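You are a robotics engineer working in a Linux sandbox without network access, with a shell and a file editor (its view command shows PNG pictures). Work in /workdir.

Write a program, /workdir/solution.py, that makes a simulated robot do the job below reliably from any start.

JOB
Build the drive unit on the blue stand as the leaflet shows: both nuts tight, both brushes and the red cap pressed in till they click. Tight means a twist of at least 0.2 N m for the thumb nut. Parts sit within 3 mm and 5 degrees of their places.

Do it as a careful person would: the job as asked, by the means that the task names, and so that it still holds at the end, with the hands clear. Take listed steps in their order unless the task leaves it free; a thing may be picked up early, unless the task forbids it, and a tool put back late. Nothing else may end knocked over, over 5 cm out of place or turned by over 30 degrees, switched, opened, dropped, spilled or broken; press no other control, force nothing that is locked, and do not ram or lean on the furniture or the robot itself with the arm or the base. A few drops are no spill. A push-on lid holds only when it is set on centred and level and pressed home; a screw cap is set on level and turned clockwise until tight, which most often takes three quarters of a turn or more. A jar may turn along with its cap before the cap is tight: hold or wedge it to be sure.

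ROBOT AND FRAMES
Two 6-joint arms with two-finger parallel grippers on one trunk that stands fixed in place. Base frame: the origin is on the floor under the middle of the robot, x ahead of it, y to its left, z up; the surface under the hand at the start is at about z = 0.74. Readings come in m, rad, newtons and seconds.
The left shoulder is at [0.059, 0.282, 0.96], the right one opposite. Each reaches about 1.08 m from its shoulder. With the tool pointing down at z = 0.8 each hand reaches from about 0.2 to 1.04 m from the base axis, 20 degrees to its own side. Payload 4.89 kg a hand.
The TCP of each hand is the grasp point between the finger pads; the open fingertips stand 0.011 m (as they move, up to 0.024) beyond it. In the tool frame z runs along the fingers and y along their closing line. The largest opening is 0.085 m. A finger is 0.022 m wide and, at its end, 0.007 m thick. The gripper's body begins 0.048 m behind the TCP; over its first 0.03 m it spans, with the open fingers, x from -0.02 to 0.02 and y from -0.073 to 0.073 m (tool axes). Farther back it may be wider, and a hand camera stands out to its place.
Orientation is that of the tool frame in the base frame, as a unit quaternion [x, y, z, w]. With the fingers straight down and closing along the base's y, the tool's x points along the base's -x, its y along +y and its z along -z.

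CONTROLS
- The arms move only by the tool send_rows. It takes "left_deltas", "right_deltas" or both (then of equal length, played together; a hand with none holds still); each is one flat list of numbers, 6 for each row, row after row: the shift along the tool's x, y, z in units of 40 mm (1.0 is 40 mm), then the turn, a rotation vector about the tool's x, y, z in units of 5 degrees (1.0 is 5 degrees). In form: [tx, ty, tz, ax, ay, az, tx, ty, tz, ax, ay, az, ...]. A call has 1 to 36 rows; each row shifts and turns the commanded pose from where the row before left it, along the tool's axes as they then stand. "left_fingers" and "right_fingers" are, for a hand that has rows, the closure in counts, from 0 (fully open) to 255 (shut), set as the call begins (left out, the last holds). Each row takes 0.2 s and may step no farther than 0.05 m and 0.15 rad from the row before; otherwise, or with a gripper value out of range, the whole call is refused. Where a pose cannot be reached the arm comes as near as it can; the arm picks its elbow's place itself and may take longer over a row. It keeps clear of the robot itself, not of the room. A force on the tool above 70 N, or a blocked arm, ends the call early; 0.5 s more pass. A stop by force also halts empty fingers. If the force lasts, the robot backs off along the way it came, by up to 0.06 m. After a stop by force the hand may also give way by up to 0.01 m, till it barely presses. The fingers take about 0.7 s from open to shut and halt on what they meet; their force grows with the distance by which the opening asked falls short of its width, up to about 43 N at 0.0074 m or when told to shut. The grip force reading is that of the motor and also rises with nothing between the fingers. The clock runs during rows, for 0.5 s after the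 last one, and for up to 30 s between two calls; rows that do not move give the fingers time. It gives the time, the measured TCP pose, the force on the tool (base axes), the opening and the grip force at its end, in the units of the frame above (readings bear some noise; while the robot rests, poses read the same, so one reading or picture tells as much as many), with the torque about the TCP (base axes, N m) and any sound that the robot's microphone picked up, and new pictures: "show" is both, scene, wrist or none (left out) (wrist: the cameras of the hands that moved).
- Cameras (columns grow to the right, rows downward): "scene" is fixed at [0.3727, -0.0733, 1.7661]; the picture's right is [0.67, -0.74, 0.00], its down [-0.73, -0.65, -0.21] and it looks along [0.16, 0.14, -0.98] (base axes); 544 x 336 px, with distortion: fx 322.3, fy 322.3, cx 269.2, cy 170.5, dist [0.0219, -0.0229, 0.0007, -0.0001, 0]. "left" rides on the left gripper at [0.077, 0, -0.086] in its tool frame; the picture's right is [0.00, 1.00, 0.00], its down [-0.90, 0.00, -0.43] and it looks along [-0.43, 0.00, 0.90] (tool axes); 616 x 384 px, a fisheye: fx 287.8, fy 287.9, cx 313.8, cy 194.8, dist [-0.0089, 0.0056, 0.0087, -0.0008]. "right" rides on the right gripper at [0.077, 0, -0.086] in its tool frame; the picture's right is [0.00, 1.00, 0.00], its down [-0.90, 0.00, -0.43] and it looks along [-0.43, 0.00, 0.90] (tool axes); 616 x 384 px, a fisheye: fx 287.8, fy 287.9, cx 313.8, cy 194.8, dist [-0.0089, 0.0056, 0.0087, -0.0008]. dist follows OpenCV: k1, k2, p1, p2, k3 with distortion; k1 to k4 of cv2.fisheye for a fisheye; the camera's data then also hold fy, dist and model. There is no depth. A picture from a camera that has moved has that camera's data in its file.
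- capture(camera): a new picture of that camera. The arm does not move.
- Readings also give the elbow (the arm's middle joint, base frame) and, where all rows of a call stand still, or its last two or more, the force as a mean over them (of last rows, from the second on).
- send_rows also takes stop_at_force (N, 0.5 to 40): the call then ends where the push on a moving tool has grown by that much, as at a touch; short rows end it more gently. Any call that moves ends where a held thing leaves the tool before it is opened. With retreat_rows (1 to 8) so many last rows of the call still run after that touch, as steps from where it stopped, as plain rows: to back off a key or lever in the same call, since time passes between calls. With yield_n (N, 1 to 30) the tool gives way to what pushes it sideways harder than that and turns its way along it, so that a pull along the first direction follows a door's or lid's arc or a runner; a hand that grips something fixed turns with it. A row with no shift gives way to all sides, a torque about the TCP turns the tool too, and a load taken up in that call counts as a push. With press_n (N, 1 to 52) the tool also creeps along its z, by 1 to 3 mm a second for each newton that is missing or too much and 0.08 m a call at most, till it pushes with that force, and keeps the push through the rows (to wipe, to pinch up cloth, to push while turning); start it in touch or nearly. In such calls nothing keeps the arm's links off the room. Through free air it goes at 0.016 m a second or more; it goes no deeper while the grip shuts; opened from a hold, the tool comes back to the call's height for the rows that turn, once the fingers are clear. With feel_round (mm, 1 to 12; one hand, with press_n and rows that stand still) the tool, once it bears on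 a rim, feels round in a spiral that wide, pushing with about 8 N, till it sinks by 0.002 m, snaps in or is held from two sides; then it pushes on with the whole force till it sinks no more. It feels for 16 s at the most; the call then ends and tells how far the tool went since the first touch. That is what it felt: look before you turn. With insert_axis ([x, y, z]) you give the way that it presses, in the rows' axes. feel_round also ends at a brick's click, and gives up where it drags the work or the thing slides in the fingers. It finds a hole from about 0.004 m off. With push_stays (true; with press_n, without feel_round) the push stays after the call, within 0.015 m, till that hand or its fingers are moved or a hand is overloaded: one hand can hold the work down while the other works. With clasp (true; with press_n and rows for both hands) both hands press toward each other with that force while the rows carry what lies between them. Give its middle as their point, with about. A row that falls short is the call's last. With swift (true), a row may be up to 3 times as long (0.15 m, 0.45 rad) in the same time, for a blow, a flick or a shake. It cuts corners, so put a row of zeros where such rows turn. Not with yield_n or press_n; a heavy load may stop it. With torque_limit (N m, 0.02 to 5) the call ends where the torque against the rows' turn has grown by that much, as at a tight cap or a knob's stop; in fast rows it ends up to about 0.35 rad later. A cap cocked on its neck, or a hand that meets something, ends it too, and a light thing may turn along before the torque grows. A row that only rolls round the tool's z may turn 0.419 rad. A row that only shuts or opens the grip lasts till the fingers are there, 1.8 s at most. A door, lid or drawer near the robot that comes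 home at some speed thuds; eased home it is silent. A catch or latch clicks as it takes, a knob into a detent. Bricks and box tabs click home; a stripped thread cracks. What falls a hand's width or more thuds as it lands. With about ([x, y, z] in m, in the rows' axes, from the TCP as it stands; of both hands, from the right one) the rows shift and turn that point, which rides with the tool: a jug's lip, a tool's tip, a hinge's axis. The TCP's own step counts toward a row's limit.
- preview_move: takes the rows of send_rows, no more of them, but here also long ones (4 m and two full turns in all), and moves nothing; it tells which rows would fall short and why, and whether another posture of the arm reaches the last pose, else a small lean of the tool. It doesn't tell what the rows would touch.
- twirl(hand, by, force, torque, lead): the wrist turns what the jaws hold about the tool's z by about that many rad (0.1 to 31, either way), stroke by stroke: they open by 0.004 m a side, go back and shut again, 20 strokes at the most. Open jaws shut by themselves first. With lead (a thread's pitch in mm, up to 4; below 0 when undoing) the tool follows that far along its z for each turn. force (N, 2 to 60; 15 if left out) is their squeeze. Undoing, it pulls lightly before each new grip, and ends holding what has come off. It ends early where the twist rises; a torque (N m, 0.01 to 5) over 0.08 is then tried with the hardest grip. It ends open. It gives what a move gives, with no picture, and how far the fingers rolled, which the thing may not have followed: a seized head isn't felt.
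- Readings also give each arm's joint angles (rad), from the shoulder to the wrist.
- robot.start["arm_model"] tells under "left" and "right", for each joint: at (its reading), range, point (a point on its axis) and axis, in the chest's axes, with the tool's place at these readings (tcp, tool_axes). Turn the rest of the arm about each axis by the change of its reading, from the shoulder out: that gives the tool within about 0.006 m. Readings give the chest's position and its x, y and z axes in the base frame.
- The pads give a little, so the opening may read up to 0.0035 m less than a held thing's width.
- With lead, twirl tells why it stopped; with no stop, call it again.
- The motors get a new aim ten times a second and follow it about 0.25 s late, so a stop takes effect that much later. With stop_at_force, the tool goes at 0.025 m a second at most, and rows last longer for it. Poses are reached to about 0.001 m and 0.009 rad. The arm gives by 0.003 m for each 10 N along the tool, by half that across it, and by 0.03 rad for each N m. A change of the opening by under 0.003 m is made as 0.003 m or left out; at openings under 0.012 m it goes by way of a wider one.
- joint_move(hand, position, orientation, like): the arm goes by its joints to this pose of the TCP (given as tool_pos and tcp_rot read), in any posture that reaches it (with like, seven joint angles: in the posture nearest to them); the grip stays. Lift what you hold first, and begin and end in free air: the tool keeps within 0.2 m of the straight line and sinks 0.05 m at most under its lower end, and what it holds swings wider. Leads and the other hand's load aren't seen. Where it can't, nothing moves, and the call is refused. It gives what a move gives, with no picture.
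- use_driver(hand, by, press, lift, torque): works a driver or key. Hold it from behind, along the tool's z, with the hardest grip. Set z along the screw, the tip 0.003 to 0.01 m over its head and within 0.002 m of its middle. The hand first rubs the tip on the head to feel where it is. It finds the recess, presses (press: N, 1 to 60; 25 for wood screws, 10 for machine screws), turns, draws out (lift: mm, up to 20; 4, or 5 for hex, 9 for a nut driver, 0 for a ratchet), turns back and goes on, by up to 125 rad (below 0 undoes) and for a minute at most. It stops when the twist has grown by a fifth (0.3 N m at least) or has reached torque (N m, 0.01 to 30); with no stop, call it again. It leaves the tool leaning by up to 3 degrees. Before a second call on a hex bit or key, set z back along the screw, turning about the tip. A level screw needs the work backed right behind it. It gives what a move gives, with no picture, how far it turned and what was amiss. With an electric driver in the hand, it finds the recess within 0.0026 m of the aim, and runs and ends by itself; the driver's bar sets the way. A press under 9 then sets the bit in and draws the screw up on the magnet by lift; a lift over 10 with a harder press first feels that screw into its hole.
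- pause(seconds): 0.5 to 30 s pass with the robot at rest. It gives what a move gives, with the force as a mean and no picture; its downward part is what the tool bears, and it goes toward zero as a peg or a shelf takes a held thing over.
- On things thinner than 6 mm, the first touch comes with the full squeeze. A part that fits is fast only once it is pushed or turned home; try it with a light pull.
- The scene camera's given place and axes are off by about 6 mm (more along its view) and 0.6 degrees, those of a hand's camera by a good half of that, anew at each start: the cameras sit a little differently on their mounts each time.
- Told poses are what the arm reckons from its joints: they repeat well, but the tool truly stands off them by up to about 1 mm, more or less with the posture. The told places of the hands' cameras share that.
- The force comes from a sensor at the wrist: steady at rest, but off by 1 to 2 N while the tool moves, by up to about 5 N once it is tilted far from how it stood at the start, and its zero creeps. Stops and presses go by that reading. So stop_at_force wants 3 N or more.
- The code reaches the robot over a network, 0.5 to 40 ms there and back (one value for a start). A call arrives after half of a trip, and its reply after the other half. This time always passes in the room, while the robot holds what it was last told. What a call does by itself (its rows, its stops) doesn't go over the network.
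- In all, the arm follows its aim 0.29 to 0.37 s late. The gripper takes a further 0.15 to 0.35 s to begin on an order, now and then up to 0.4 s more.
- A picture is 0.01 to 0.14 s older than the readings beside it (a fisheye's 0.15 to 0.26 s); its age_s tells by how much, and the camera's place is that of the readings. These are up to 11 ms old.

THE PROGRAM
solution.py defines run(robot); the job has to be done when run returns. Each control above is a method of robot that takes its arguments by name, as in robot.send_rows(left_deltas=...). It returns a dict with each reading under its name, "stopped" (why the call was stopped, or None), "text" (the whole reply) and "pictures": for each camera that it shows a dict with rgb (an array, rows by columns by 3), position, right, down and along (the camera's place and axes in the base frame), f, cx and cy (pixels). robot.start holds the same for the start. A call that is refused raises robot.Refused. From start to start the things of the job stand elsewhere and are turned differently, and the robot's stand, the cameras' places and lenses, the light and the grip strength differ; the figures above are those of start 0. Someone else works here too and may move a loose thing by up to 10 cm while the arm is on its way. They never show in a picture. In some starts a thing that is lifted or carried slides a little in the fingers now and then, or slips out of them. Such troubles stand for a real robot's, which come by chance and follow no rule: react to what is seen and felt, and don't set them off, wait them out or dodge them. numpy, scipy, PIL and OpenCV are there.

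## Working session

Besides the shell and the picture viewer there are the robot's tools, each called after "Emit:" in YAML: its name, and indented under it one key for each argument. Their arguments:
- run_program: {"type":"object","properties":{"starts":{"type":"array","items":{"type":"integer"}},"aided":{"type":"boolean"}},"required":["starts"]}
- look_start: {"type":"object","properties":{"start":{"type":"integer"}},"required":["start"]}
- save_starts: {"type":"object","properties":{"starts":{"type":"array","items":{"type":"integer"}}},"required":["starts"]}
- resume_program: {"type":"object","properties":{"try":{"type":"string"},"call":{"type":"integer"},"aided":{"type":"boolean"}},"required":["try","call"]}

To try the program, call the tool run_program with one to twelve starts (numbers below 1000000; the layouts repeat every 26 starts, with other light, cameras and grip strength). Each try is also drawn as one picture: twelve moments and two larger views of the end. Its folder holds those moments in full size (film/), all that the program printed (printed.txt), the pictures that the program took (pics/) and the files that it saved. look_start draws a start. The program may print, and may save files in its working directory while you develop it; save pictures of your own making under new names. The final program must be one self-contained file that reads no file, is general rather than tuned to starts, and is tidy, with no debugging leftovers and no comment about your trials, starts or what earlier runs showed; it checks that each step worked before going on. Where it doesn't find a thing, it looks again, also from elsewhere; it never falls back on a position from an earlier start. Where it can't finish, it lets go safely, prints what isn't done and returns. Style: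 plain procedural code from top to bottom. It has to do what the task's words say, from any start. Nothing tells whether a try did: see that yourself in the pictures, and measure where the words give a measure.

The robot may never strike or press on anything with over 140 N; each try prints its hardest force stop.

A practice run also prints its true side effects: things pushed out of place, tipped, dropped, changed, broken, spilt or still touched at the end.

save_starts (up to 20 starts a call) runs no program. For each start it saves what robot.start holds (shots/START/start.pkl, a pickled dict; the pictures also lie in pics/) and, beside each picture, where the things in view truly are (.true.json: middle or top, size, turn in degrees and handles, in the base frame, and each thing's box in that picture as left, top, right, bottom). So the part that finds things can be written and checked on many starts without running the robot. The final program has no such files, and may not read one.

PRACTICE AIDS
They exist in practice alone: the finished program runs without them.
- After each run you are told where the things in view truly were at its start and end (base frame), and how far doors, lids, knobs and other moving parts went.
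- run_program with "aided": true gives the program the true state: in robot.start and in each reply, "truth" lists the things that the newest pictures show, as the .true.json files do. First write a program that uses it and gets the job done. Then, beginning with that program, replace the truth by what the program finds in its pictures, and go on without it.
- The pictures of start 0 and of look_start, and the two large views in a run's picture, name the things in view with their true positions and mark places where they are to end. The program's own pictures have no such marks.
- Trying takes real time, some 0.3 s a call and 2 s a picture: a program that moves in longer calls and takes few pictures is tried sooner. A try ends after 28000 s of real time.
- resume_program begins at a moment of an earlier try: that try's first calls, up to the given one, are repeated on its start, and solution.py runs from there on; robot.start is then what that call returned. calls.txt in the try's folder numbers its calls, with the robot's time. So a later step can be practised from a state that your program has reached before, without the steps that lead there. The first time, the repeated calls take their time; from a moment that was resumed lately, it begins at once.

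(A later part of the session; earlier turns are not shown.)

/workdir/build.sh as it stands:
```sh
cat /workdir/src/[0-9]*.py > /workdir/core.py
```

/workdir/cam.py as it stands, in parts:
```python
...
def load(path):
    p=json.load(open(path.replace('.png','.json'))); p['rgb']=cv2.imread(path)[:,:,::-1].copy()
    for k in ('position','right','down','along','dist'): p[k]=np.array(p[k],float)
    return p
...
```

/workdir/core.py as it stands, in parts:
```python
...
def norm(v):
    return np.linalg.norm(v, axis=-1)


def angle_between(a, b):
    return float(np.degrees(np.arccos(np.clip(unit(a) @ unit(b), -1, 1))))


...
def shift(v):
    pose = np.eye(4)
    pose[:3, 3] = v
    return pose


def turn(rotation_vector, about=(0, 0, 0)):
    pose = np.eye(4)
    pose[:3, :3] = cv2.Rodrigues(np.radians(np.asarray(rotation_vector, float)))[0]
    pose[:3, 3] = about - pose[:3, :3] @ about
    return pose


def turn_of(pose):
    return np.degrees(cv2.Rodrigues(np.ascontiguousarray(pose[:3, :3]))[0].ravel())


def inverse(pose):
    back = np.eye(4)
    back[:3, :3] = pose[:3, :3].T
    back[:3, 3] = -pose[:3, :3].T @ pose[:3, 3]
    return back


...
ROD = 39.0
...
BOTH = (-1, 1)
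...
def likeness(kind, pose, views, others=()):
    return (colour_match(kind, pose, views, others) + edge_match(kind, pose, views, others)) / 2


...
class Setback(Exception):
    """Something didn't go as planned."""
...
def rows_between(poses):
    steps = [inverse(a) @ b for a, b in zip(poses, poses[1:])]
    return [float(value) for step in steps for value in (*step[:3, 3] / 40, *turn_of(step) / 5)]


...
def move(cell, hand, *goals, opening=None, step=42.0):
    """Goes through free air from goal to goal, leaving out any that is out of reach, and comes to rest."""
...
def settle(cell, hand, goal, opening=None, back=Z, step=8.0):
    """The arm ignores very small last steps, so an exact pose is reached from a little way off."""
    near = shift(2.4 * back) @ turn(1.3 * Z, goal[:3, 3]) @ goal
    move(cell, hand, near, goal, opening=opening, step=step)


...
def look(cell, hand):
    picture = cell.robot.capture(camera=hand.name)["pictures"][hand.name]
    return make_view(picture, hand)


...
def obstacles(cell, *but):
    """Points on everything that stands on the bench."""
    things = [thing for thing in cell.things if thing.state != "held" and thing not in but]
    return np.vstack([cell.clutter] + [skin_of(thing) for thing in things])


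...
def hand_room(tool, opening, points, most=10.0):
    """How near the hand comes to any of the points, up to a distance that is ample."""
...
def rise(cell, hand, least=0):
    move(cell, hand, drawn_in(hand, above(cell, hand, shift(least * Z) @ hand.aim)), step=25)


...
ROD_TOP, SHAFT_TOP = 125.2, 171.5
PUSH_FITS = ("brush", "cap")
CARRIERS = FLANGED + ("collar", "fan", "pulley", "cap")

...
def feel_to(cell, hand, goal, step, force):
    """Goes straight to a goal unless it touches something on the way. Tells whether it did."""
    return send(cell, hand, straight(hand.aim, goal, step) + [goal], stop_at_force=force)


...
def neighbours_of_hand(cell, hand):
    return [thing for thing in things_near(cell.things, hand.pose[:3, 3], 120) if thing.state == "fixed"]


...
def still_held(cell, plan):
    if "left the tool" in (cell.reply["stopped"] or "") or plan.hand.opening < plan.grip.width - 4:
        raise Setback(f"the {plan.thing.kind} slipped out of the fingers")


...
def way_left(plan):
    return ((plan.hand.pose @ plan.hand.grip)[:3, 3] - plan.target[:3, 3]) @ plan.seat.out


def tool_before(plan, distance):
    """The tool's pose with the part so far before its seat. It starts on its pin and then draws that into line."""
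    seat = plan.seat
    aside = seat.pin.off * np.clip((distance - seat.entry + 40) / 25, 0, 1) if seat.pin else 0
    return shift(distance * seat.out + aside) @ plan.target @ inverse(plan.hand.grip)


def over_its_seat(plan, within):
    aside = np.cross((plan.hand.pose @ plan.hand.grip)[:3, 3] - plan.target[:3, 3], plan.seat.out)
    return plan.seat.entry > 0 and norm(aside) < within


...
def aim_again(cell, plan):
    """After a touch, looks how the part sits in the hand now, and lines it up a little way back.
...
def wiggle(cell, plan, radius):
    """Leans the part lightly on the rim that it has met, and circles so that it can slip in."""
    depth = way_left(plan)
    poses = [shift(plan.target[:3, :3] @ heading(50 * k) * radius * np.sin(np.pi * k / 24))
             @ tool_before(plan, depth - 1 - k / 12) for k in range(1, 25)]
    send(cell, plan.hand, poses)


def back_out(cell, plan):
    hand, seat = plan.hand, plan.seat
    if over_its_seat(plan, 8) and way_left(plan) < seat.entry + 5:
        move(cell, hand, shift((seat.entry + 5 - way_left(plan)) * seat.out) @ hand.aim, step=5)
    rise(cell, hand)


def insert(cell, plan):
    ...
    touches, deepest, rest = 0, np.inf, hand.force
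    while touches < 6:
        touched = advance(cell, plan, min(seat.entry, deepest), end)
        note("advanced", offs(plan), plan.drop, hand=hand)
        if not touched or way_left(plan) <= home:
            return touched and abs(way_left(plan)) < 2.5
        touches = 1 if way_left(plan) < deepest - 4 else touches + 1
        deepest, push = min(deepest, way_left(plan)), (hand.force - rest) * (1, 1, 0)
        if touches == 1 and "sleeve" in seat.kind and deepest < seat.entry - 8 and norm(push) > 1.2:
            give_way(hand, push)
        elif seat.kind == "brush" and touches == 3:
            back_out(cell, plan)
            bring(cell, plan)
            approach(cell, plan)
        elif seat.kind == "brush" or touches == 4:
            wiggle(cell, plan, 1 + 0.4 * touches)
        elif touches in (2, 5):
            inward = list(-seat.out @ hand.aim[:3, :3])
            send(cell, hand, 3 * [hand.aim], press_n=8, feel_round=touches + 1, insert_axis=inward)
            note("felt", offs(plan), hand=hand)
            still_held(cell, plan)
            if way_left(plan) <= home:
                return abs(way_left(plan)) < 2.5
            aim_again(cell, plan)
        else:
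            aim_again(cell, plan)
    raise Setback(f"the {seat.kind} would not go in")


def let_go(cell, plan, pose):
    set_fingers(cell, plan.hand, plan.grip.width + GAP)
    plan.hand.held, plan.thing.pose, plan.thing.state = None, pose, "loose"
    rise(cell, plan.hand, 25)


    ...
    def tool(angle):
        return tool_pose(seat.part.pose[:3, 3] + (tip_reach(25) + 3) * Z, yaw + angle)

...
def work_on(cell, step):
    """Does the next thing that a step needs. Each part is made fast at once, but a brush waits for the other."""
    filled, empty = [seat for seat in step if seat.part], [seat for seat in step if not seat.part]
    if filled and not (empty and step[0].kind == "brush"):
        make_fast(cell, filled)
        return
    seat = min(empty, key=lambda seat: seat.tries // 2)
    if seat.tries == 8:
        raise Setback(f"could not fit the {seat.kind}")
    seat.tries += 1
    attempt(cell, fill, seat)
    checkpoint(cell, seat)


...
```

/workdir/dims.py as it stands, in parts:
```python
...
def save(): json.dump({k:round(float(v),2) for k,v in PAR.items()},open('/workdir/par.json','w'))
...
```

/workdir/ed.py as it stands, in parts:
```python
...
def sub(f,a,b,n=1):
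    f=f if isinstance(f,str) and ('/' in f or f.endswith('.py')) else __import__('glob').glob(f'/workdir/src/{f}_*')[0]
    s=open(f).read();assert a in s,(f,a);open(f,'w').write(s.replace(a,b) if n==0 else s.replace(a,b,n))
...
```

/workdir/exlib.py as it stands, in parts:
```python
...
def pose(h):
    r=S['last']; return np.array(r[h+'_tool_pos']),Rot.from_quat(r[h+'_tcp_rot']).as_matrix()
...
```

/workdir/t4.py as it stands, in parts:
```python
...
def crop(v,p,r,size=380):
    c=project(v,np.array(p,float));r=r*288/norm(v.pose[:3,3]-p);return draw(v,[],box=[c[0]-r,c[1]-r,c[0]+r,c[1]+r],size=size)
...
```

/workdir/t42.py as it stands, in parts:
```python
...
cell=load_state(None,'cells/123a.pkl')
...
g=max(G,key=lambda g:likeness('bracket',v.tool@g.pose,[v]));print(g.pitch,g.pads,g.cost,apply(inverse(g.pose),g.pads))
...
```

View /tmp/m.png

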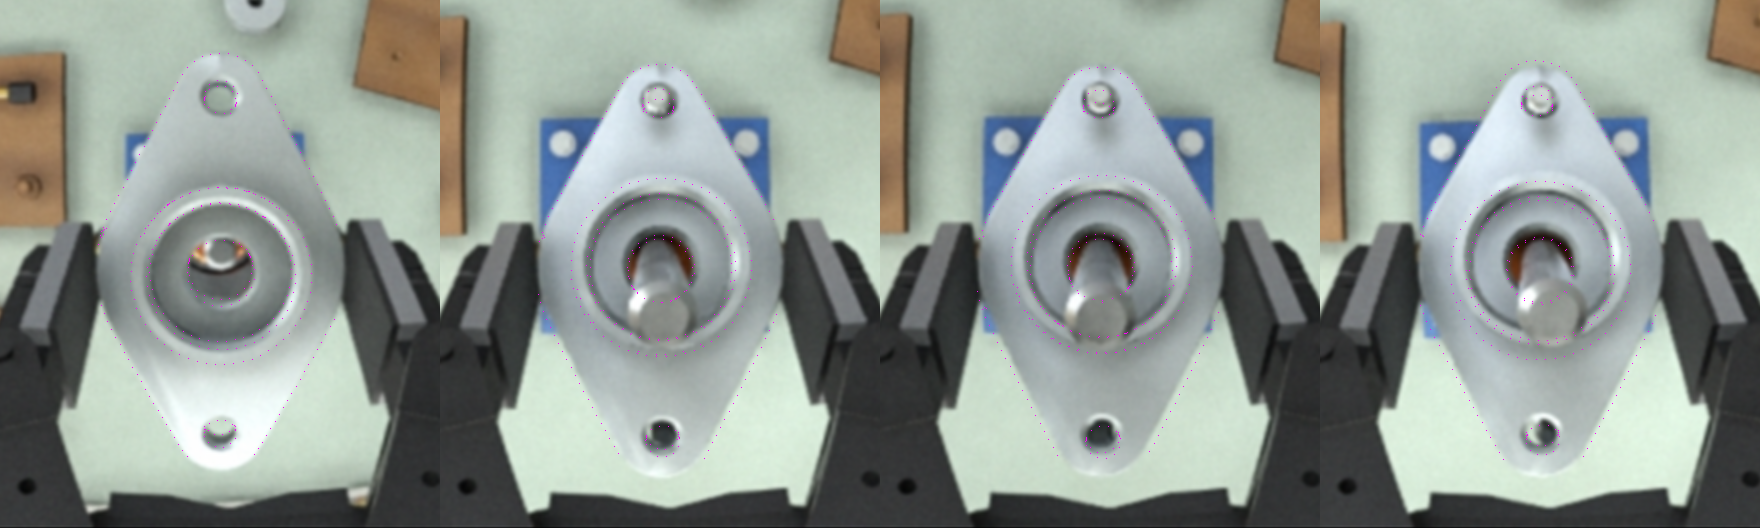

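```bash
cd /workdir && cat > e.py <<'E'
from ed import *
sub(85,'''def back_out(cell, plan):
    hand, seat = plan.hand, plan.seat
    if over_its_seat(plan, 8) and way_left(plan) < seat.entry + 5:
        move(cell, hand, shift((seat.entry + 5 - way_left(plan)) * seat.out) @ hand.aim, step=5)
    rise(cell, hand)
''','''def level_if_cocked(cell, plan):
    """A bracket that catches on one rod swings in the fingers till it jams on the other. Tells whether it had."""
    hand, on_the_rods = plan.hand, ROD_TOP - 100
    swing = np.degrees(np.arctan2(on_the_rods - way_left(plan), ROD))
    if plan.seat.kind != "bracket" or not 5 < swing < 15:
        return False
    view, others = look(cell, hand), neighbours_of_hand(cell, hand)
    hand.grip = max((turn(side * min(swing, 11) * Y, plan.grip.pads) @ hand.grip for side in BOTH),
                    key=lambda grip: likeness("bracket", view.tool @ grip, [view], others))
    feel_to(cell, hand, tool_before(plan, on_the_rods), 2, 8)
    if angle_between(hand.grip[:3, 2], plan.grip.pose[:3, 2]) > 15:
        raise Setback("the bracket has turned in the fingers")
    settle(cell, hand, tool_before(plan, on_the_rods + 0.5))
    wiggle(cell, plan, 2.2)
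    return True


def back_out(cell, plan):
    """Draws the part out of its seat. One that is jammed there is given up, or the whole unit would come along."""
    hand, seat = plan.hand, plan.seat
    if over_its_seat(plan, 8) and way_left(plan) < seat.entry + 5:
        outside = shift((seat.entry + 5 - way_left(plan)) * seat.out) @ hand.aim
        jammed = all(feel_to(cell, hand, outside, 5, 7) for _ in range(3))
        still_held(cell, plan)
        if jammed:
            seat.tries = MOST_TRIES
            let_go(cell, plan, hand.pose @ hand.grip)
            raise Setback(f"the {seat.kind} is jammed")
    rise(cell, hand)
''')
sub(85,'''        if touches == 1 and "sleeve" in seat.kind and deepest''','''        if level_if_cocked(cell, plan):
            continue
        if touches == 1 and "sleeve" in seat.kind and deepest''')
sub(85,'''                return abs(way_left(plan)) < 2.5
            aim_again(cell, plan)
''','''                return abs(way_left(plan)) < 2.5
            if not level_if_cocked(cell, plan):
                aim_again(cell, plan)
''')
sub(78,'''PUSH_FITS = ("brush", "cap")
''','''MOST_TRIES = 8
PUSH_FITS = ("brush", "cap")
''')
sub(90,'seat.tries == 8','seat.tries == MOST_TRIES')
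E
python3 e.py && sh build.sh && python3 - <<'E'
s=open('/workdir/t42.py').read().split("for n in (373,376,381,384):")[0]
s+='''
core.note=lambda *a,**k:None
sent=[];stop=[None]
def send(cell,hand,poses,opening=None,**o):
    R=np.array(rows_between([hand.aim]+poses)).reshape(-1,6);assert (40*norm(R[:,:3])<50).all() and (norm(R[:,3:])*5<8.5).all()
    sent.append((len(poses),o))
    if stop[0] and 'stop_at_force' in o: return stop[0]
    hand.aim=hand.pose=poses[-1]
core.send=send;cell.reply={'stopped':None,'text':''};plan.drop=0
for n in (376,381,384):
    v=view(n);hand.aim=hand.pose;hand.grip=g0;core.look=lambda *a:v;w=way_left(plan)
    print(n,round(w,1),[round(likeness('bracket',v.tool@turn(s*10.5*Y,g.pads)@g0,[v],neighbours_of_hand(cell,hand)),2) for s in BOTH],core.level_if_cocked(cell,plan),turn_of(hand.grip@inverse(g0)).round(1),round(way_left(plan),1),hand.aim[:3,2].round(2),'room at seat',hand_room(tool_before(plan,0),66,obstacles(cell)))
print(sent[-3:])
v=view(376);hand.aim=hand.pose;hand.grip=g0;core.back_out(cell,plan);print('out',round(way_left(plan)))
v=view(376);hand.aim=hand.pose;hand.grip=g0;stop[0]='force'
try: core.back_out(cell,plan)
except Setback as e: print(e,seat.tries,hand.held,th.state)
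'''
open('/workdir/t43.py','w').write(s)
E
python3 t43.py; python3 strip.py
```

```text
30 [ 0.    0.   14.14] 1.5526315789473684 [ 0.    0.   23.86]
inhand [-0.6   0.42  0.12] [ 0.04  0.64 -0.06] -20 0.6792465493747898 0.6591883480882138
376 18.4 [np.float64(0.57), np.float64(0.42)] True [-0.  -9.9  0. ] 22.7 [-0.63 -0.   -0.77] room at seat 10.0
381 17.0 [np.float64(0.54), np.float64(0.4)] True [ -0. -11.   0.] 22.7 [-0.65 -0.   -0.76] room at seat 10.0
384 17.2 [np.float64(0.54), np.float64(0.41)] True [ -0. -11.   0.] 22.7 [-0.65 -0.   -0.76] room at seat 10.0
[(7, {'stop_at_force': 8}), (4, {}), (24, {})]
out 101
the bracket is jammed 8 None loose
unused globals {'run'}
2404 lines; long: []
```

```bash
cd /workdir && cp final.py solution.py && cp final.py final_039.py && cp -r src src_039
```

```text
(no output)
```

Emit:
run_program:
  starts: [149,133,144,148]

```text
start 149: the program ran to its end; ended at 1331 s after 641 calls; force stops 0; side effects: none; picture: runs/039_start149/film.png
truly, at the start (base frame, m): end shield middle [0.733, 0.189, 0.803], turned 100.0 degrees; field stack middle [0.731, 0.328, 0.763], turned 68.0 degrees; motor armature middle [0.734, -0.151, 0.763], turned 169.0 degrees; brush bracket middle [0.722, -0.051, 0.763], turned -118.0 degrees; ball bearing middle [0.594, -0.073, 0.759], turned -89.0 degrees; short sleeve middle [0.761, 0.083, 0.753], turned -107.0 degrees; long sleeve middle [0.494, 0.02, 0.757], turned -38.0 degrees; thick washer middle [0.493, 0.345, 0.758], turned -105.0 degrees; ball bearing middle [0.596, -0.127, 0.759], turned -89.0 degrees; short sleeve middle [0.64, 0.291, 0.753], turned -17.0 degrees; long sleeve middle [0.521, 0.415, 0.757], turned -119.0 degrees; thick washer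 middle [0.479, 0.292, 0.758], turned -105.0 degrees; shaft collar middle [0.423, -0.28, 0.747], turned 168.0 degrees; cooling fan middle [0.418, 0.0, 0.746], turned -13.0 degrees; belt pulley middle [0.474, 0.078, 0.749], turned -137.0 degrees; thumb nut middle [0.582, 0.085, 0.753], turned 26.0 degrees
truly, at the end (base frame, m): end shield middle [0.615, 0.05, 0.843], turned 91.0 degrees; field stack middle [0.615, 0.05, 0.83], turned 91.0 degrees; motor armature middle [0.615, 0.05, 0.85], turned 45.0 degrees; brush bracket middle [0.615, 0.05, 0.878], turned -89.0 degrees; ball bearing middle [0.615, 0.05, 0.892], turned -93.0 degrees; short sleeve middle [0.576, 0.049, 0.801], turned -106.0 degrees; long sleeve middle [0.576, 0.05, 0.862], turned -38.0 degrees; thick washer middle [0.654, 0.05, 0.889], turned -102.0 degrees; ball bearing middle [0.615, 0.05, 0.792], turned -87.0 degrees; short sleeve middle [0.655, 0.051, 0.801], turned -16.0 degrees; long sleeve middle [0.654, 0.05, 0.862], turned -159.0 degrees; thick washer middle [0.576, 0.049, 0.889], turned -102.0 degrees; shaft collar middle [0.616, 0.05, 0.904], turned 168.0 degrees; cooling fan middle [0.615, 0.05, 0.918], turned -1.0 degrees; belt pulley middle [0.616, 0.05, 0.933], turned -135.0 degrees; thumb nut middle [0.576, 0.05, 0.898], turned 5.0 degrees
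The drive unit is built.

start 133: the program ran to its end; ended at 1259 s after 609 calls; force stops 0; side effects: none; picture: runs/039_start133/film.png
truly, at the start (base frame, m): end shield middle [0.756, 0.047, 0.803], turned 140.0 degrees; field stack middle [0.704, 0.24, 0.763], turned -172.0 degrees; motor armature middle [0.61, -0.025, 0.76], turned 98.0 degrees; brush bracket middle [0.731, -0.119, 0.767], turned -85.0 degrees; ball bearing middle [0.582, -0.074, 0.759], turned -90.0 degrees; short sleeve middle [0.433, 0.191, 0.753], turned -138.0 degrees; long sleeve middle [0.582, 0.415, 0.757], turned -159.0 degrees; thick washer middle [0.509, 0.342, 0.758], turned -90.0 degrees; ball bearing middle [0.582, -0.128, 0.759], turned -90.0 degrees; short sleeve middle [0.624, 0.425, 0.753], turned 151.0 degrees; long sleeve middle [0.638, 0.235, 0.757], turned 76.0 degrees; thick washer middle [0.509, 0.288, 0.758], turned -90.0 degrees; shaft collar middle [0.565, 0.091, 0.756], turned 130.0 degrees; cooling fan middle [0.477, 0.086, 0.746], turned -125.0 degrees; belt pulley middle [0.45, -0.016, 0.749], turned 23.0 degrees; thumb nut middle [0.775, 0.32, 0.747], turned -106.0 degrees
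truly, at the end (base frame, m): end shield middle [0.615, 0.05, 0.843], turned -90.0 degrees; field stack middle [0.615, 0.05, 0.83], turned -90.0 degrees; motor armature middle [0.615, 0.05, 0.85], turned -175.0 degrees; brush bracket middle [0.615, 0.05, 0.878], turned -90.0 degrees; ball bearing middle [0.615, 0.05, 0.792], turned -49.0 degrees; short sleeve middle [0.654, 0.05, 0.801], turned -139.0 degrees; long sleeve middle [0.654, 0.05, 0.862], turned -159.0 degrees; thick washer middle [0.576, 0.05, 0.889], turned -90.0 degrees; ball bearing middle [0.615, 0.051, 0.892], turned -90.0 degrees; short sleeve middle [0.575, 0.05, 0.801], turned 151.0 degrees; long sleeve middle [0.576, 0.051, 0.862], turned 76.0 degrees; thick washer middle [0.654, 0.05, 0.889], turned -90.0 degrees; shaft collar middle [0.615, 0.05, 0.904], turned 131.0 degrees; cooling fan middle [0.615, 0.05, 0.918], turned -120.0 degrees; belt pulley middle [0.615, 0.051, 0.933], turned 23.0 degrees; thumb nut middle [0.654, 0.05, 0.898], turned -127.0 degrees
The drive unit is built.

start 144: the program ran to its end; ended at 1326 s after 644 calls; force stops 0; side effects: none; picture: runs/039_start144/film.png
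truly, at the start (base frame, m): end shield middle [0.73, -0.044, 0.803], turned -31.0 degrees; field stack middle [0.614, 0.28, 0.763], turned 20.0 degrees; motor armature middle [0.685, -0.04, 0.76], turned 161.0 degrees; brush bracket middle [0.668, -0.161, 0.767], turned -91.0 degrees; ball bearing middle [0.547, -0.122, 0.759], turned -101.0 degrees; short sleeve middle [0.592, 0.174, 0.753], turned -40.0 degrees; long sleeve middle [0.378, 0.117, 0.757], turned -131.0 degrees; thick washer middle [0.457, 0.281, 0.758], turned -90.0 degrees; ball bearing middle [0.537, -0.175, 0.759], turned -101.0 degrees; short sleeve middle [0.444, 0.352, 0.753], turned -177.0 degrees; long sleeve middle [0.388, -0.121, 0.757], turned 85.0 degrees; thick washer middle [0.457, 0.227, 0.758], turned -90.0 degrees; shaft collar middle [0.391, -0.043, 0.747], turned 13.0 degrees; cooling fan middle [0.395, 0.031, 0.746], turned 21.0 degrees; belt pulley middle [0.371, -0.258, 0.749], turned -179.0 degrees; thumb nut middle [0.389, 0.23, 0.747], turned 14.0 degrees
truly, at the end (base frame, m): end shield middle [0.565, 0.0, 0.843], turned 90.0 degrees; field stack middle [0.566, 0.0, 0.83], turned 90.0 degrees; motor armature middle [0.565, 0.0, 0.85], turned -47.0 degrees; brush bracket middle [0.565, 0.0, 0.878], turned -90.0 degrees; ball bearing middle [0.565, 0.001, 0.892], turned -124.0 degrees; short sleeve middle [0.604, 0.0, 0.801], turned -40.0 degrees; long sleeve middle [0.526, 0.001, 0.862], turned -131.0 degrees; thick washer middle [0.526, 0.0, 0.889], turned -90.0 degrees; ball bearing middle [0.565, 0.0, 0.792], turned -90.0 degrees; short sleeve middle [0.526, 0.0, 0.801], turned -176.0 degrees; long sleeve middle [0.605, 0.001, 0.862], turned 85.0 degrees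; thick washer middle [0.604, 0.0, 0.889], turned -91.0 degrees; shaft collar middle [0.565, 0.001, 0.904], turned 14.0 degrees; cooling fan middle [0.565, 0.001, 0.918], turned 33.0 degrees; belt pulley middle [0.565, 0.001, 0.933], turned -177.0 degrees; thumb nut middle [0.604, 0.0, 0.898], turned -12.0 degrees
solution.py:1405: RuntimeWarning: invalid value encountered in arccos
  return np.degrees(np.arccos(min(1, np.max(-np.array(poses)[:, 2, :3] @ grip[2, :3]))))
The drive unit is built.

start 148: the program ran to its end; ended at 1279 s after 625 calls; force stops 0; side effects: none; picture: runs/039_start148/film.png
truly, at the start (base frame, m): end shield middle [0.644, 0.018, 0.803], turned 102.0 degrees; field stack middle [0.701, 0.148, 0.763], turned -105.0 degrees; motor armature middle [0.671, -0.067, 0.76], turned 147.0 degrees; brush bracket middle [0.662, -0.216, 0.767], turned -92.0 degrees; ball bearing middle [0.535, -0.221, 0.759], turned -91.0 degrees; short sleeve middle [0.744, -0.086, 0.746], turned 60.0 degrees; long sleeve middle [0.665, -0.154, 0.757], turned -49.0 degrees; thick washer middle [0.457, 0.125, 0.758], turned -109.0 degrees; ball bearing middle [0.534, -0.275, 0.759], turned -91.0 degrees; short sleeve middle [0.72, -0.184, 0.747], turned -97.0 degrees; long sleeve middle [0.617, 0.098, 0.757], turned 12.0 degrees; thick washer middle [0.439, 0.074, 0.758], turned -109.0 degrees; shaft collar middle [0.394, -0.187, 0.747], turned 109.0 degrees; cooling fan middle [0.399, -0.291, 0.746], turned -84.0 degrees; belt pulley middle [0.391, -0.37, 0.749], turned 56.0 degrees; thumb nut middle [0.43, -0.119, 0.747], turned 160.0 degrees
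truly, at the end (base frame, m): end shield middle [0.565, -0.1, 0.843], turned 91.0 degrees; field stack middle [0.565, -0.1, 0.83], turned -89.0 degrees; motor armature middle [0.565, -0.1, 0.85], turned -92.0 degrees; brush bracket middle [0.565, -0.1, 0.878], turned -89.0 degrees; ball bearing middle [0.565, -0.1, 0.792], turned -93.0 degrees; short sleeve middle [0.604, -0.1, 0.801], turned 52.0 degrees; long sleeve middle [0.526, -0.101, 0.862], turned -68.0 degrees; thick washer middle [0.526, -0.101, 0.889], turned -107.0 degrees; ball bearing middle [0.565, -0.1, 0.892], turned -101.0 degrees; short sleeve middle [0.526, -0.1, 0.801], turned -161.0 degrees; long sleeve middle [0.604, -0.1, 0.862], turned 3.0 degrees; thick washer middle [0.604, -0.1, 0.889], turned -107.0 degrees; shaft collar middle [0.565, -0.1, 0.904], turned 110.0 degrees; cooling fan middle [0.565, -0.1, 0.918], turned -89.0 degrees; belt pulley middle [0.565, -0.1, 0.933], turned 57.0 degrees; thumb nut middle [0.604, -0.099, 0.898], turned 131.0 degrees
The drive unit is built.
```

```bash
cd /workdir; ls runs/039_start149/film; cat > ends.py <<'E'
import sys,glob
from PIL import Image
R=sorted(glob.glob(f'/workdir/runs/{sys.argv[1]}_start*'))
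W=Image.new('RGB',(460*len(R),2*400))
for i,r in enumerate(R):
    f=sorted(glob.glob(r+'/pics/*.png'),key=lambda f:int(f.split('/')[-1].split('_')[0]))[-1]
    W.paste(Image.open(f).crop((170,140,450,384)).resize((460,400),Image.BICUBIC),(460*i,0))
    W.paste(Image.open(r+'/film.png').crop((1020,440,1158,560)).resize((460,400),Image.BICUBIC),(460*i,400))
W.save('/tmp/m.png')
E
python3 ends.py 039
```

```text
00_0s.png
01_38s.png
02_83s.png
03_128s.png
04_222s.png
05_324s.png
06_407s.png
07_574s.png
08_792s.png
09_978s.png
10_1150s.png
11_1331s.png
```

View /tmp/m.png

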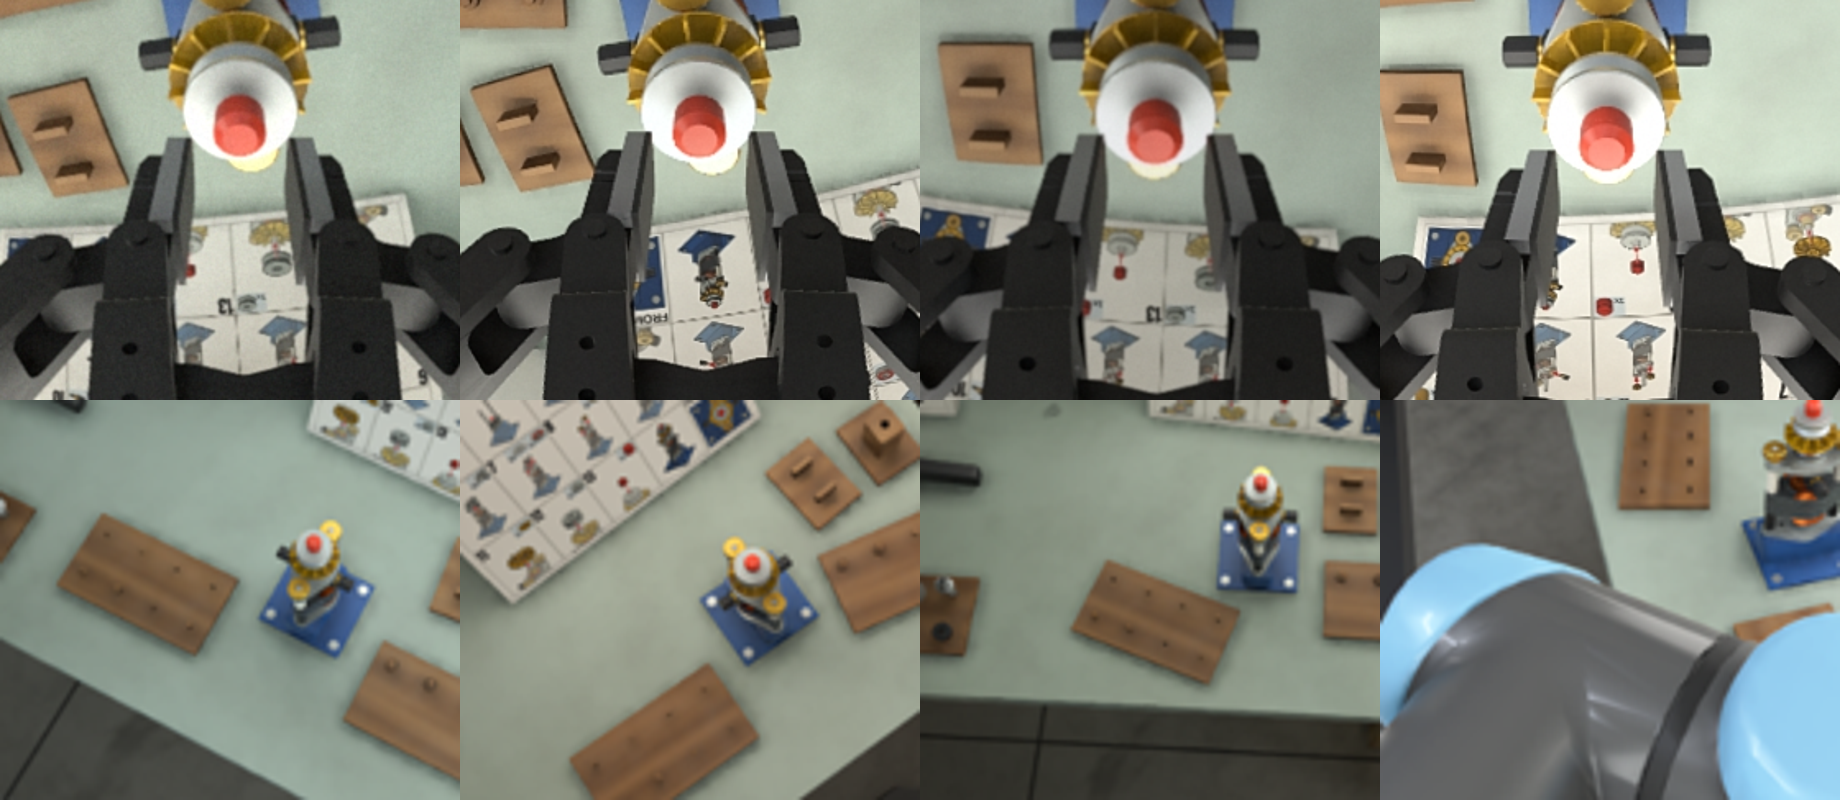

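Emit:
run_program:
  starts: [134,138,147,153]

```text
start 134: the program ran to its end; ended at 1233 s after 591 calls; force stops 0; side effects: none; picture: runs/040_start134/film.png
truly, at the start (base frame, m): end shield middle [0.747, 0.171, 0.803], turned 116.0 degrees; field stack middle [0.689, 0.277, 0.763], turned -76.0 degrees; motor armature middle [0.721, -0.16, 0.76], turned 84.0 degrees; brush bracket middle [0.678, -0.027, 0.756], turned -13.0 degrees; ball bearing middle [0.582, -0.074, 0.759], turned -90.0 degrees; short sleeve middle [0.713, 0.091, 0.753], turned 0.0 degrees; long sleeve middle [0.517, 0.108, 0.757], turned 156.0 degrees; thick washer middle [0.449, 0.323, 0.758], turned -84.0 degrees; ball bearing middle [0.582, -0.128, 0.759], turned -90.0 degrees; short sleeve middle [0.63, 0.132, 0.746], turned -180.0 degrees; long sleeve middle [0.756, 0.345, 0.757], turned 137.0 degrees; thick washer middle [0.455, 0.269, 0.758], turned -84.0 degrees; shaft collar middle [0.423, -0.238, 0.747], turned 131.0 degrees; cooling fan middle [0.485, 0.043, 0.746], turned -165.0 degrees; belt pulley middle [0.447, -0.048, 0.749], turned 14.0 degrees; thumb nut middle [0.762, 0.06, 0.747], turned 31.0 degrees
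truly, at the end (base frame, m): end shield middle [0.615, 0.05, 0.843], turned -90.0 degrees; field stack middle [0.615, 0.05, 0.83], turned -90.0 degrees; motor armature middle [0.615, 0.05, 0.85], turned 45.0 degrees; brush bracket middle [0.615, 0.05, 0.878], turned -90.0 degrees; ball bearing middle [0.615, 0.05, 0.892], turned -79.0 degrees; short sleeve middle [0.576, 0.05, 0.801], turned 0.0 degrees; long sleeve middle [0.654, 0.05, 0.862], turned 155.0 degrees; thick washer middle [0.576, 0.05, 0.889], turned -82.0 degrees; ball bearing middle [0.615, 0.051, 0.792], turned -90.0 degrees; short sleeve middle [0.654, 0.05, 0.801], turned -3.0 degrees; long sleeve middle [0.576, 0.05, 0.862], turned 137.0 degrees; thick washer middle [0.654, 0.05, 0.889], turned -83.0 degrees; shaft collar middle [0.615, 0.05, 0.904], turned 130.0 degrees; cooling fan middle [0.615, 0.05, 0.918], turned -178.0 degrees; belt pulley middle [0.615, 0.05, 0.933], turned 13.0 degrees; thumb nut middle [0.576, 0.05, 0.898], turned 17.0 degrees
The drive unit is built.

start 138: the program ran to its end; ended at 1247 s after 630 calls; force stops 0; side effects: none; picture: runs/040_start138/film.png
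truly, at the start (base frame, m): end shield middle [0.598, 0.17, 0.803], turned -122.0 degrees; field stack middle [0.779, 0.38, 0.763], turned 45.0 degrees; motor armature middle [0.772, 0.049, 0.76], turned 122.0 degrees; brush bracket middle [0.776, 0.228, 0.756], turned 10.0 degrees; ball bearing middle [0.71, 0.024, 0.764], turned -149.0 degrees; short sleeve middle [0.54, 0.061, 0.753], turned 100.0 degrees; long sleeve middle [0.858, 0.183, 0.757], turned 131.0 degrees; thick washer middle [0.609, 0.428, 0.758], turned -90.0 degrees; ball bearing middle [0.699, -0.018, 0.759], turned -93.0 degrees; short sleeve middle [0.517, 0.225, 0.753], turned 178.0 degrees; long sleeve middle [0.516, 0.397, 0.757], turned 72.0 degrees; thick washer middle [0.609, 0.374, 0.758], turned -90.0 degrees; shaft collar middle [0.508, -0.083, 0.747], turned 20.0 degrees; cooling fan middle [0.848, 0.107, 0.746], turned -57.0 degrees; belt pulley middle [0.557, -0.094, 0.749], turned -91.0 degrees; thumb nut middle [0.701, 0.508, 0.747], turned 141.0 degrees
truly, at the end (base frame, m): end shield middle [0.715, 0.15, 0.843], turned -89.0 degrees; field stack middle [0.715, 0.15, 0.83], turned 91.0 degrees; motor armature middle [0.715, 0.15, 0.85], turned -151.0 degrees; brush bracket middle [0.715, 0.15, 0.878], turned 91.0 degrees; ball bearing middle [0.716, 0.15, 0.892], turned -73.0 degrees; short sleeve middle [0.754, 0.151, 0.801], turned 103.0 degrees; long sleeve middle [0.754, 0.151, 0.862], turned 131.0 degrees; thick washer middle [0.754, 0.151, 0.889], turned -88.0 degrees; ball bearing middle [0.715, 0.15, 0.792], turned 18.0 degrees; short sleeve middle [0.676, 0.149, 0.801], turned 178.0 degrees; long sleeve middle [0.676, 0.15, 0.862], turned 73.0 degrees;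 thick washer middle [0.676, 0.149, 0.889], turned -89.0 degrees; shaft collar middle [0.716, 0.15, 0.904], turned 21.0 degrees; cooling fan middle [0.716, 0.15, 0.918], turned -60.0 degrees; belt pulley middle [0.716, 0.15, 0.933], turned -90.0 degrees; thumb nut middle [0.676, 0.15, 0.898], turned 134.0 degrees
The drive unit is built.

start 147: the program ran to its end; ended at 1562 s after 821 calls; force stops 0; side effects: none; picture: runs/040_start147/film.png
truly, at the start (base frame, m): end shield middle [0.67, 0.389, 0.803], turned 3.0 degrees; field stack middle [0.776, 0.374, 0.763], turned -109.0 degrees; motor armature middle [0.746, -0.207, 0.769], turned 170.0 degrees; brush bracket middle [0.752, -0.013, 0.766], turned -34.0 degrees; ball bearing middle [0.583, -0.019, 0.759], turned -85.0 degrees; short sleeve middle [0.454, 0.351, 0.753], turned 90.0 degrees; long sleeve middle [0.438, 0.004, 0.757], turned -160.0 degrees; thick washer middle [0.507, 0.381, 0.758], turned -90.0 degrees; ball bearing middle [0.588, -0.072, 0.759], turned -85.0 degrees; short sleeve middle [0.753, 0.095, 0.753], turned -69.0 degrees; long sleeve middle [0.688, 0.055, 0.746], turned -88.0 degrees; thick washer middle [0.507, 0.327, 0.758], turned -90.0 degrees; shaft collar middle [0.695, 0.203, 0.747], turned -97.0 degrees; cooling fan middle [0.423, 0.256, 0.746], turned -32.0 degrees; belt pulley middle [0.445, -0.143, 0.749], turned 31.0 degrees; thumb nut middle [0.566, 0.455, 0.747], turned -41.0 degrees
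truly, at the end (base frame, m): end shield middle [0.615, 0.1, 0.843], turned 90.0 degrees; field stack middle [0.615, 0.1, 0.83], turned -90.0 degrees; motor armature middle [0.614, 0.1, 0.85], turned 12.0 degrees; brush bracket middle [0.633, 0.023, 0.759], turned 161.0 degrees; ball bearing middle [0.615, 0.1, 0.792], turned 81.0 degrees; short sleeve middle [0.654, 0.1, 0.801], turned 90.0 degrees; long sleeve middle [0.576, 0.099, 0.862], turned -161.0 degrees; thick washer middle [0.507, 0.381, 0.758], turned -90.0 degrees; ball bearing middle [0.587, -0.072, 0.759], turned -85.0 degrees; short sleeve middle [0.576, 0.101, 0.801], turned -69.0 degrees; long sleeve middle [0.655, 0.1, 0.862], turned 74.0 degrees; thick washer middle [0.507, 0.327, 0.758], turned -90.0 degrees; shaft collar middle [0.695, 0.203, 0.747], turned -97.0 degrees; cooling fan middle [0.423, 0.256, 0.746], turned -32.0 degrees; belt pulley middle [0.445, -0.143, 0.749], turned 31.0 degrees; thumb nut middle [0.566, 0.455, 0.747], turned -41.0 degrees
Setback: the right arm was stopped: stopped in row 4 (right hand): the held thing left the tool; the commanded pose is now the measured one
Setback: the right arm was stopped: stopped in row 7 (right hand): the held thing left the tool; the commanded pose is now the measured one
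Setback: there is no way to take hold of the bracket
Setback: there is no way to take hold of the bracket
Setback: no bracket could be taken up
Setback: there is no way to take hold of the bracket
Setback: no bracket could be taken up
Setback: there is no way to take hold of the bracket
Setback: no bracket could be taken up
Not finished: could not fit the bracket. These parts are not fitted or not fast: bracket, bearing, washer, washer, nut, nut, brush, brush, collar, fan, pulley, cap.

start 153: the program ran to its end; ended at 953 s after 481 calls; force stops 0; side effects: none; picture: runs/040_start153/film.png
truly, at the start (base frame, m): end shield middle [0.738, 0.363, 0.803], turned -122.0 degrees; field stack middle [0.864, 0.419, 0.763], turned -92.0 degrees; motor armature middle [0.853, -0.018, 0.76], turned -175.0 degrees; brush bracket middle [0.806, 0.069, 0.762], turned 106.0 degrees; ball bearing middle [0.637, 0.037, 0.759], turned -88.0 degrees; short sleeve middle [0.592, 0.213, 0.753], turned 156.0 degrees; long sleeve middle [0.466, 0.318, 0.757], turned 125.0 degrees; thick washer middle [0.579, 0.427, 0.758], turned -92.0 degrees; ball bearing middle [0.639, -0.017, 0.759], turned -88.0 degrees; short sleeve middle [0.492, -0.029, 0.753], turned 21.0 degrees; long sleeve middle [0.632, 0.517, 0.757], turned 130.0 degrees; thick washer middle [0.577, 0.373, 0.758], turned -92.0 degrees; shaft collar middle [0.762, 0.174, 0.747], turned 48.0 degrees; cooling fan middle [0.471, -0.097, 0.746], turned -161.0 degrees; belt pulley middle [0.503, -0.172, 0.749], turned 102.0 degrees; thumb nut middle [0.485, 0.143, 0.747], turned -165.0 degrees
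truly, at the end (base frame, m): end shield middle [0.665, 0.15, 0.843], turned -89.0 degrees; field stack middle [0.665, 0.15, 0.83], turned -89.0 degrees; motor armature middle [0.665, 0.15, 0.85], turned -88.0 degrees; brush bracket middle [0.665, 0.15, 0.878], turned 90.0 degrees; ball bearing middle [0.665, 0.15, 0.792], turned -97.0 degrees; short sleeve middle [0.705, 0.15, 0.801], turned 156.0 degrees; long sleeve middle [0.626, 0.149, 0.862], turned 125.0 degrees; ball bearing middle [0.665, 0.15, 0.892], turned -86.0 degrees; short sleeve middle [0.626, 0.15, 0.801], turned 21.0 degrees; long sleeve middle [0.704, 0.15, 0.862], turned 130.0 degrees; thick washer middle [0.705, 0.15, 0.889], turned -92.0 degrees; shaft collar middle [0.762, 0.174, 0.747], turned 48.0 degrees; cooling fan middle [0.471, -0.097, 0.746], turned -161.0 degrees; belt pulley middle [0.503, -0.172, 0.749], turned 102.0 degrees; thumb nut middle [0.704, 0.15, 0.898], turned 179.0 degrees; thumb nut middle [0.627, 0.15, 0.898], turned 86.0 degrees
Setback: the left arm was stopped: stopped in row 11 (left hand): the held thing left the tool; the commanded pose is now the measured one
Setback: the left arm was stopped: stopped in row 4 (left hand): the held thing left the tool; the commanded pose is now the measured one
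Setback: the fingers missed the nut
Setback: the fingers missed the nut
Setback: the fingers missed the nut
Not finished: could not tighten a nut. These parts are not fitted or not fast: nut, brush, brush, collar, fan, pulley, cap.
```

```bash
cd /workdir; cat > tl.py <<'E'
import glob,json,os,sys
import numpy as np
d=f'/workdir/runs/{sys.argv[1]}'
L=[l.split() for l in open(d+'/calls.txt')]
L=[l for l in L if l and l[0].isdigit()]
caps=[l for l in L if l[3]=='capture']
F=sorted([f for f in glob.glob(d+'/pics/*.json') if not os.path.basename(f).startswith('000')],key=lambda f:int(os.path.basename(f).split('_')[0]))
print('pauses',[int(l[0]) for l in L if l[3]=='pause'])
m={int(c[0]):f for c,f in zip(caps,F)};t0=0
for l in L:
    n=int(l[0])
    if int(sys.argv[2])<=n<=int(sys.argv[3]):
        if n in m:
            j=json.load(open(m[n]));R=np.column_stack([j['right'],j['down'],j['along']])@np.column_stack([(0,1,0),(-.9,0,-.43),(-.43,0,.9)]).T
            print(f"[{n}] {os.path.basename(m[n])[:-5]} {(1000*np.array(j['position'])-R@(77,0,-86)).round()} z {R[:,2].round(1)}")
        else: print(f'{l[3][0]}{float(l[1])-t0:.1f}',end=' ')
    t0=float(l[1])
E
python3 tl.py 040_start153 305 481; echo; python3 tl.py 040_start147 0 0; sed -n '1,/^def push_from/p' src/87_fasten.py
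```

```text
pauses [182, 417, 462, 470, 478]
s2.3 s2.7 s1.5 s1.5 [309] 350_left [705. 151. 941.] z [-0. -0. -1.]
s3.4 [311] 352_left [743. 197. 976.] z [ 0.  -0.5 -0.9]
s3.2 [313] 354_left [742. 103. 977.] z [ 0.   0.5 -0.9]
s4.6 [315] 356_left [620. 357. 848.] z [ 0.  0. -1.]
s2.4 [317] 358_left [620. 498. 847.] z [ 0.  0. -1.]
s2.2 [319] 361_left [580. 427. 806.] z [ 0. -0. -1.]
s1.7 s1.8 s1.5 s1.9 s3.5 [325] 367_left [628. 150. 955.] z [ 0. -0. -1.]
s2.1 s2.7 s1.3 s1.5 [330] 372_left [628. 150. 941.] z [ 0.  0. -1.]
s2.7 [332] 374_left [664. 198. 976.] z [-0.  -0.5 -0.9]
s3.2 [334] 376_left [664. 104. 976.] z [ 0.   0.5 -0.9]
s4.0 [336] 378_left [525.  73. 838.] z [-0. -0. -1.]
s2.3 [338] 380_left [524. 213. 836.] z [-0. -0. -1.]
s2.3 [340] 382_left [485. 143. 793.] z [-0. -0. -1.]
s1.5 s1.9 s1.5 s1.9 s3.8 [346] 389_left [706. 151. 959.] z [ 0. -0. -1.]
s2.3 s2.1 s1.0 s1.5 [351] 394_left [706. 150. 947.] z [-0. -0. -1.]
s2.1 s1.9 s1.2 s2.1 s2.1 s2.1 s2.0 s2.4 s2.1 s2.4 s2.1 s2.3 s2.0 s2.1 s1.8 s2.3 s2.1 s2.2 s2.1 s2.1 s2.1 s2.0 s2.1 s2.3 s2.0 s2.4 s2.1 s2.2 s2.1 s2.1 s2.0 s2.3 s2.0 s2.1 s2.1 s2.2 s2.1 s2.3 s2.1 s2.2 s2.1 s2.3 s1.8 s2.1 s2.1 s2.0 s2.1 s2.3 s2.0 s1.7 s1.7 s1.6 s1.4 s1.7 s6.5 [407] 453_left [603. 165. 973.] z [ 0.  0. -1.]
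s2.5 [409] 455_left [744. 172. 940.] z [ 0.  0. -1.]
s3.1 [411] 457_left [672. 233. 794.] z [ 0.  -0.5 -0.9]
s1.6 s1.9 s1.2 s1.9 s1.4 p1.5 s1.5 s1.5 s5.1 [421] 468_left [651. 138. 986.] z [-0.  0. -1.]
s2.8 [423] 470_left [780. 138. 923.] z [-0.  0. -1.]
s2.4 [425] 472_left [780. 278. 923.] z [-0.  0. -1.]
s2.3 [427] 474_left [650. 278. 923.] z [-0.  0. -1.]
s4.9 s1.2 s7.5 [431] 478_left [573. 205. 872.] z [ 0.  0. -1.]
s2.6 [433] 480_left [711. 189. 940.] z [ 0.  0. -1.]
s8.0 [435] 482_left [578. 193. 878.] z [ 0.  0. -1.]
s2.5 [437] 484_left [719. 199. 916.] z [ 0.  0. -1.]
s4.7 [439] 486_left [646. 241. 802.] z [ 0.  -0.1 -1. ]
s1.6 s1.9 s1.6 s1.9 s4.0 [445] 493_left [623. 168. 981.] z [ 0.1 -0.7 -0.7]
s2.0 s2.6 s1.5 s2.7 s1.0 s1.7 [452] 500_left [623. 167. 971.] z [ 0.1 -0.7 -0.7]
s4.2 [454] 502_left [665. 197. 992.] z [ 0.  -0.5 -0.9]
s3.2 [456] 504_left [665. 102. 992.] z [-0.   0.5 -0.9]
s3.6 s1.9 s1.3 s2.2 s1.7 p1.5 s1.7 s1.3 s2.7 s1.9 s1.3 s2.2 s1.9 p1.5 s1.7 s1.3 s2.7 s1.9 s1.3 s2.2 s1.7 p1.5 s1.7 s1.3 s4.1 
pauses [187, 279, 350, 453, 506, 609, 662, 765, 818]
# ---------------------------------------------------------------- screwing and pressing

STROKE = 95


def hand_at_the_unit(cell):
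    return min(cell.hands, key=lambda hand: norm(hand.aim[:3, 3] - cell.stand.pose[:3, 3]))


def twist_wanted(seat):
    """A good deal more than it takes to count as tight, or just over that once the fingers have failed to give more."""
    return 0.26 if seat.strokes <= 36 else 0.21


def twist(cell, hand, goal, opening, **options):
    """Sets the fingers, then turns the tool about its own axis."""
    count = int(norm(turn_of(inverse(hand.aim) @ goal)) / 23.95) + 2
    poses = [between(hand.aim, goal, share) for share in np.linspace(0, 1, count)]
    stopped = send(cell, hand, poses, opening, **options)
    if opening:
        correct_aim(hand, lag=10)
    return stopped


def turn_by_the_rim(cell, hand, seat, yaw):
    """Turns a nut clockwise in strokes that keep the knuckles off the shaft. Tells whether it got tight."""
    def tool(angle):
        return tool_pose(seat.part.pose[:3, 3] + (tip_reach(25) + 3) * Z, yaw + angle)

    travel(cell, hand, above(cell, hand, tool(0)), 35)
    if feel_to(cell, hand, tool(0), 5, 5):
        raise Setback("the fingers met something on their way to the nut")
    stiff_strokes, last_stroke = 0, max(28, seat.strokes + 8)
    while (not twist(cell, hand, tool(STROKE / 2), 35) and stiff_strokes < 3
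           and (stiff_strokes or seat.strokes < last_stroke)):
        seat.strokes += 1
        seat.part.pose = shift(-min(THREAD, PITCH * seat.strokes * STROKE / 360) * Z) @ seat.poses[0]
        stopped = twist(cell, hand, tool(-STROKE / 2), 0, torque_limit=twist_wanted(seat))
        stiff_strokes = stiff_strokes + 1 if "torque" in (stopped or "") else 0
        note(stopped or seat.strokes > 20 or seat.strokes % 10 == 1, "stroke", seat.strokes, yaw_and_lean(hand.pose)[0] - yaw, hand=hand)
        if abs(hand.opening - 25) > 2:
            set_fingers(cell, hand, 35)
            raise Setback("the fingers missed the nut")
    rise(cell, hand, 25)
    return stiff_strokes == 3


def turn_by_the_top(cell, hand, seat, yaw):
    """Fingertips pressed on a nut's top twist harder than pads that slip on its rim. Tells whether it got tight."""
    start = tool_pose(seat.part.pose[:3, 3] + (SHAPES["nut"].high[2] + tip_reach(13) + 5) * Z, yaw + 40)
    stiff_strokes = 0
    for extra in (0.06, 0.06, 0.06, 0, 0, 0):
        settle(cell, hand, start, 13)
        feel_to(cell, hand, shift(-9 * Z) @ start, 2, 5)
        poses = [turn(-angle * Z, hand.aim[:3, 3]) @ hand.aim for angle in 6 * [0] + [16, 32, 48, 64, 80]]
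        stopped = send(cell, hand, poses, press_n=48, torque_limit=twist_wanted(seat) + extra)
        slid_off = hand.opening > 20
        stiff_strokes += "torque" in (stopped or "")
        note("pressturn", yaw_and_lean(hand.pose)[0] - yaw, hand.pose[:3, 3] - start[:3, 3], hand=hand)
        send(cell, hand, straight(hand.aim, at_least(hand.aim, start[2, 3] + 6), 4), 35 if slid_off else None)
        if stiff_strokes == 2:
            break
    rise(cell, hand, 25)
    return stiff_strokes == 2


def screw_down(cell, seat):
    hand, toward = hand_at_the_unit(cell), (cell.stand.pose - seat.poses[0])[:3, 3]
    yaw = np.degrees(np.arctan(toward[1] / toward[0]))
    if not (turn_by_the_rim(cell, hand, seat, yaw) or turn_by_the_top(cell, hand, seat, yaw)):
        raise Setback("the nut did not get tight")


def clicks(cell):
    sounds = "".join(text for text in cell.reply["text"].splitlines() if text.startswith("heard"))
    return sounds.count("snap") + sounds.count("click")


def push_from_both_sides(cell, goals):
```

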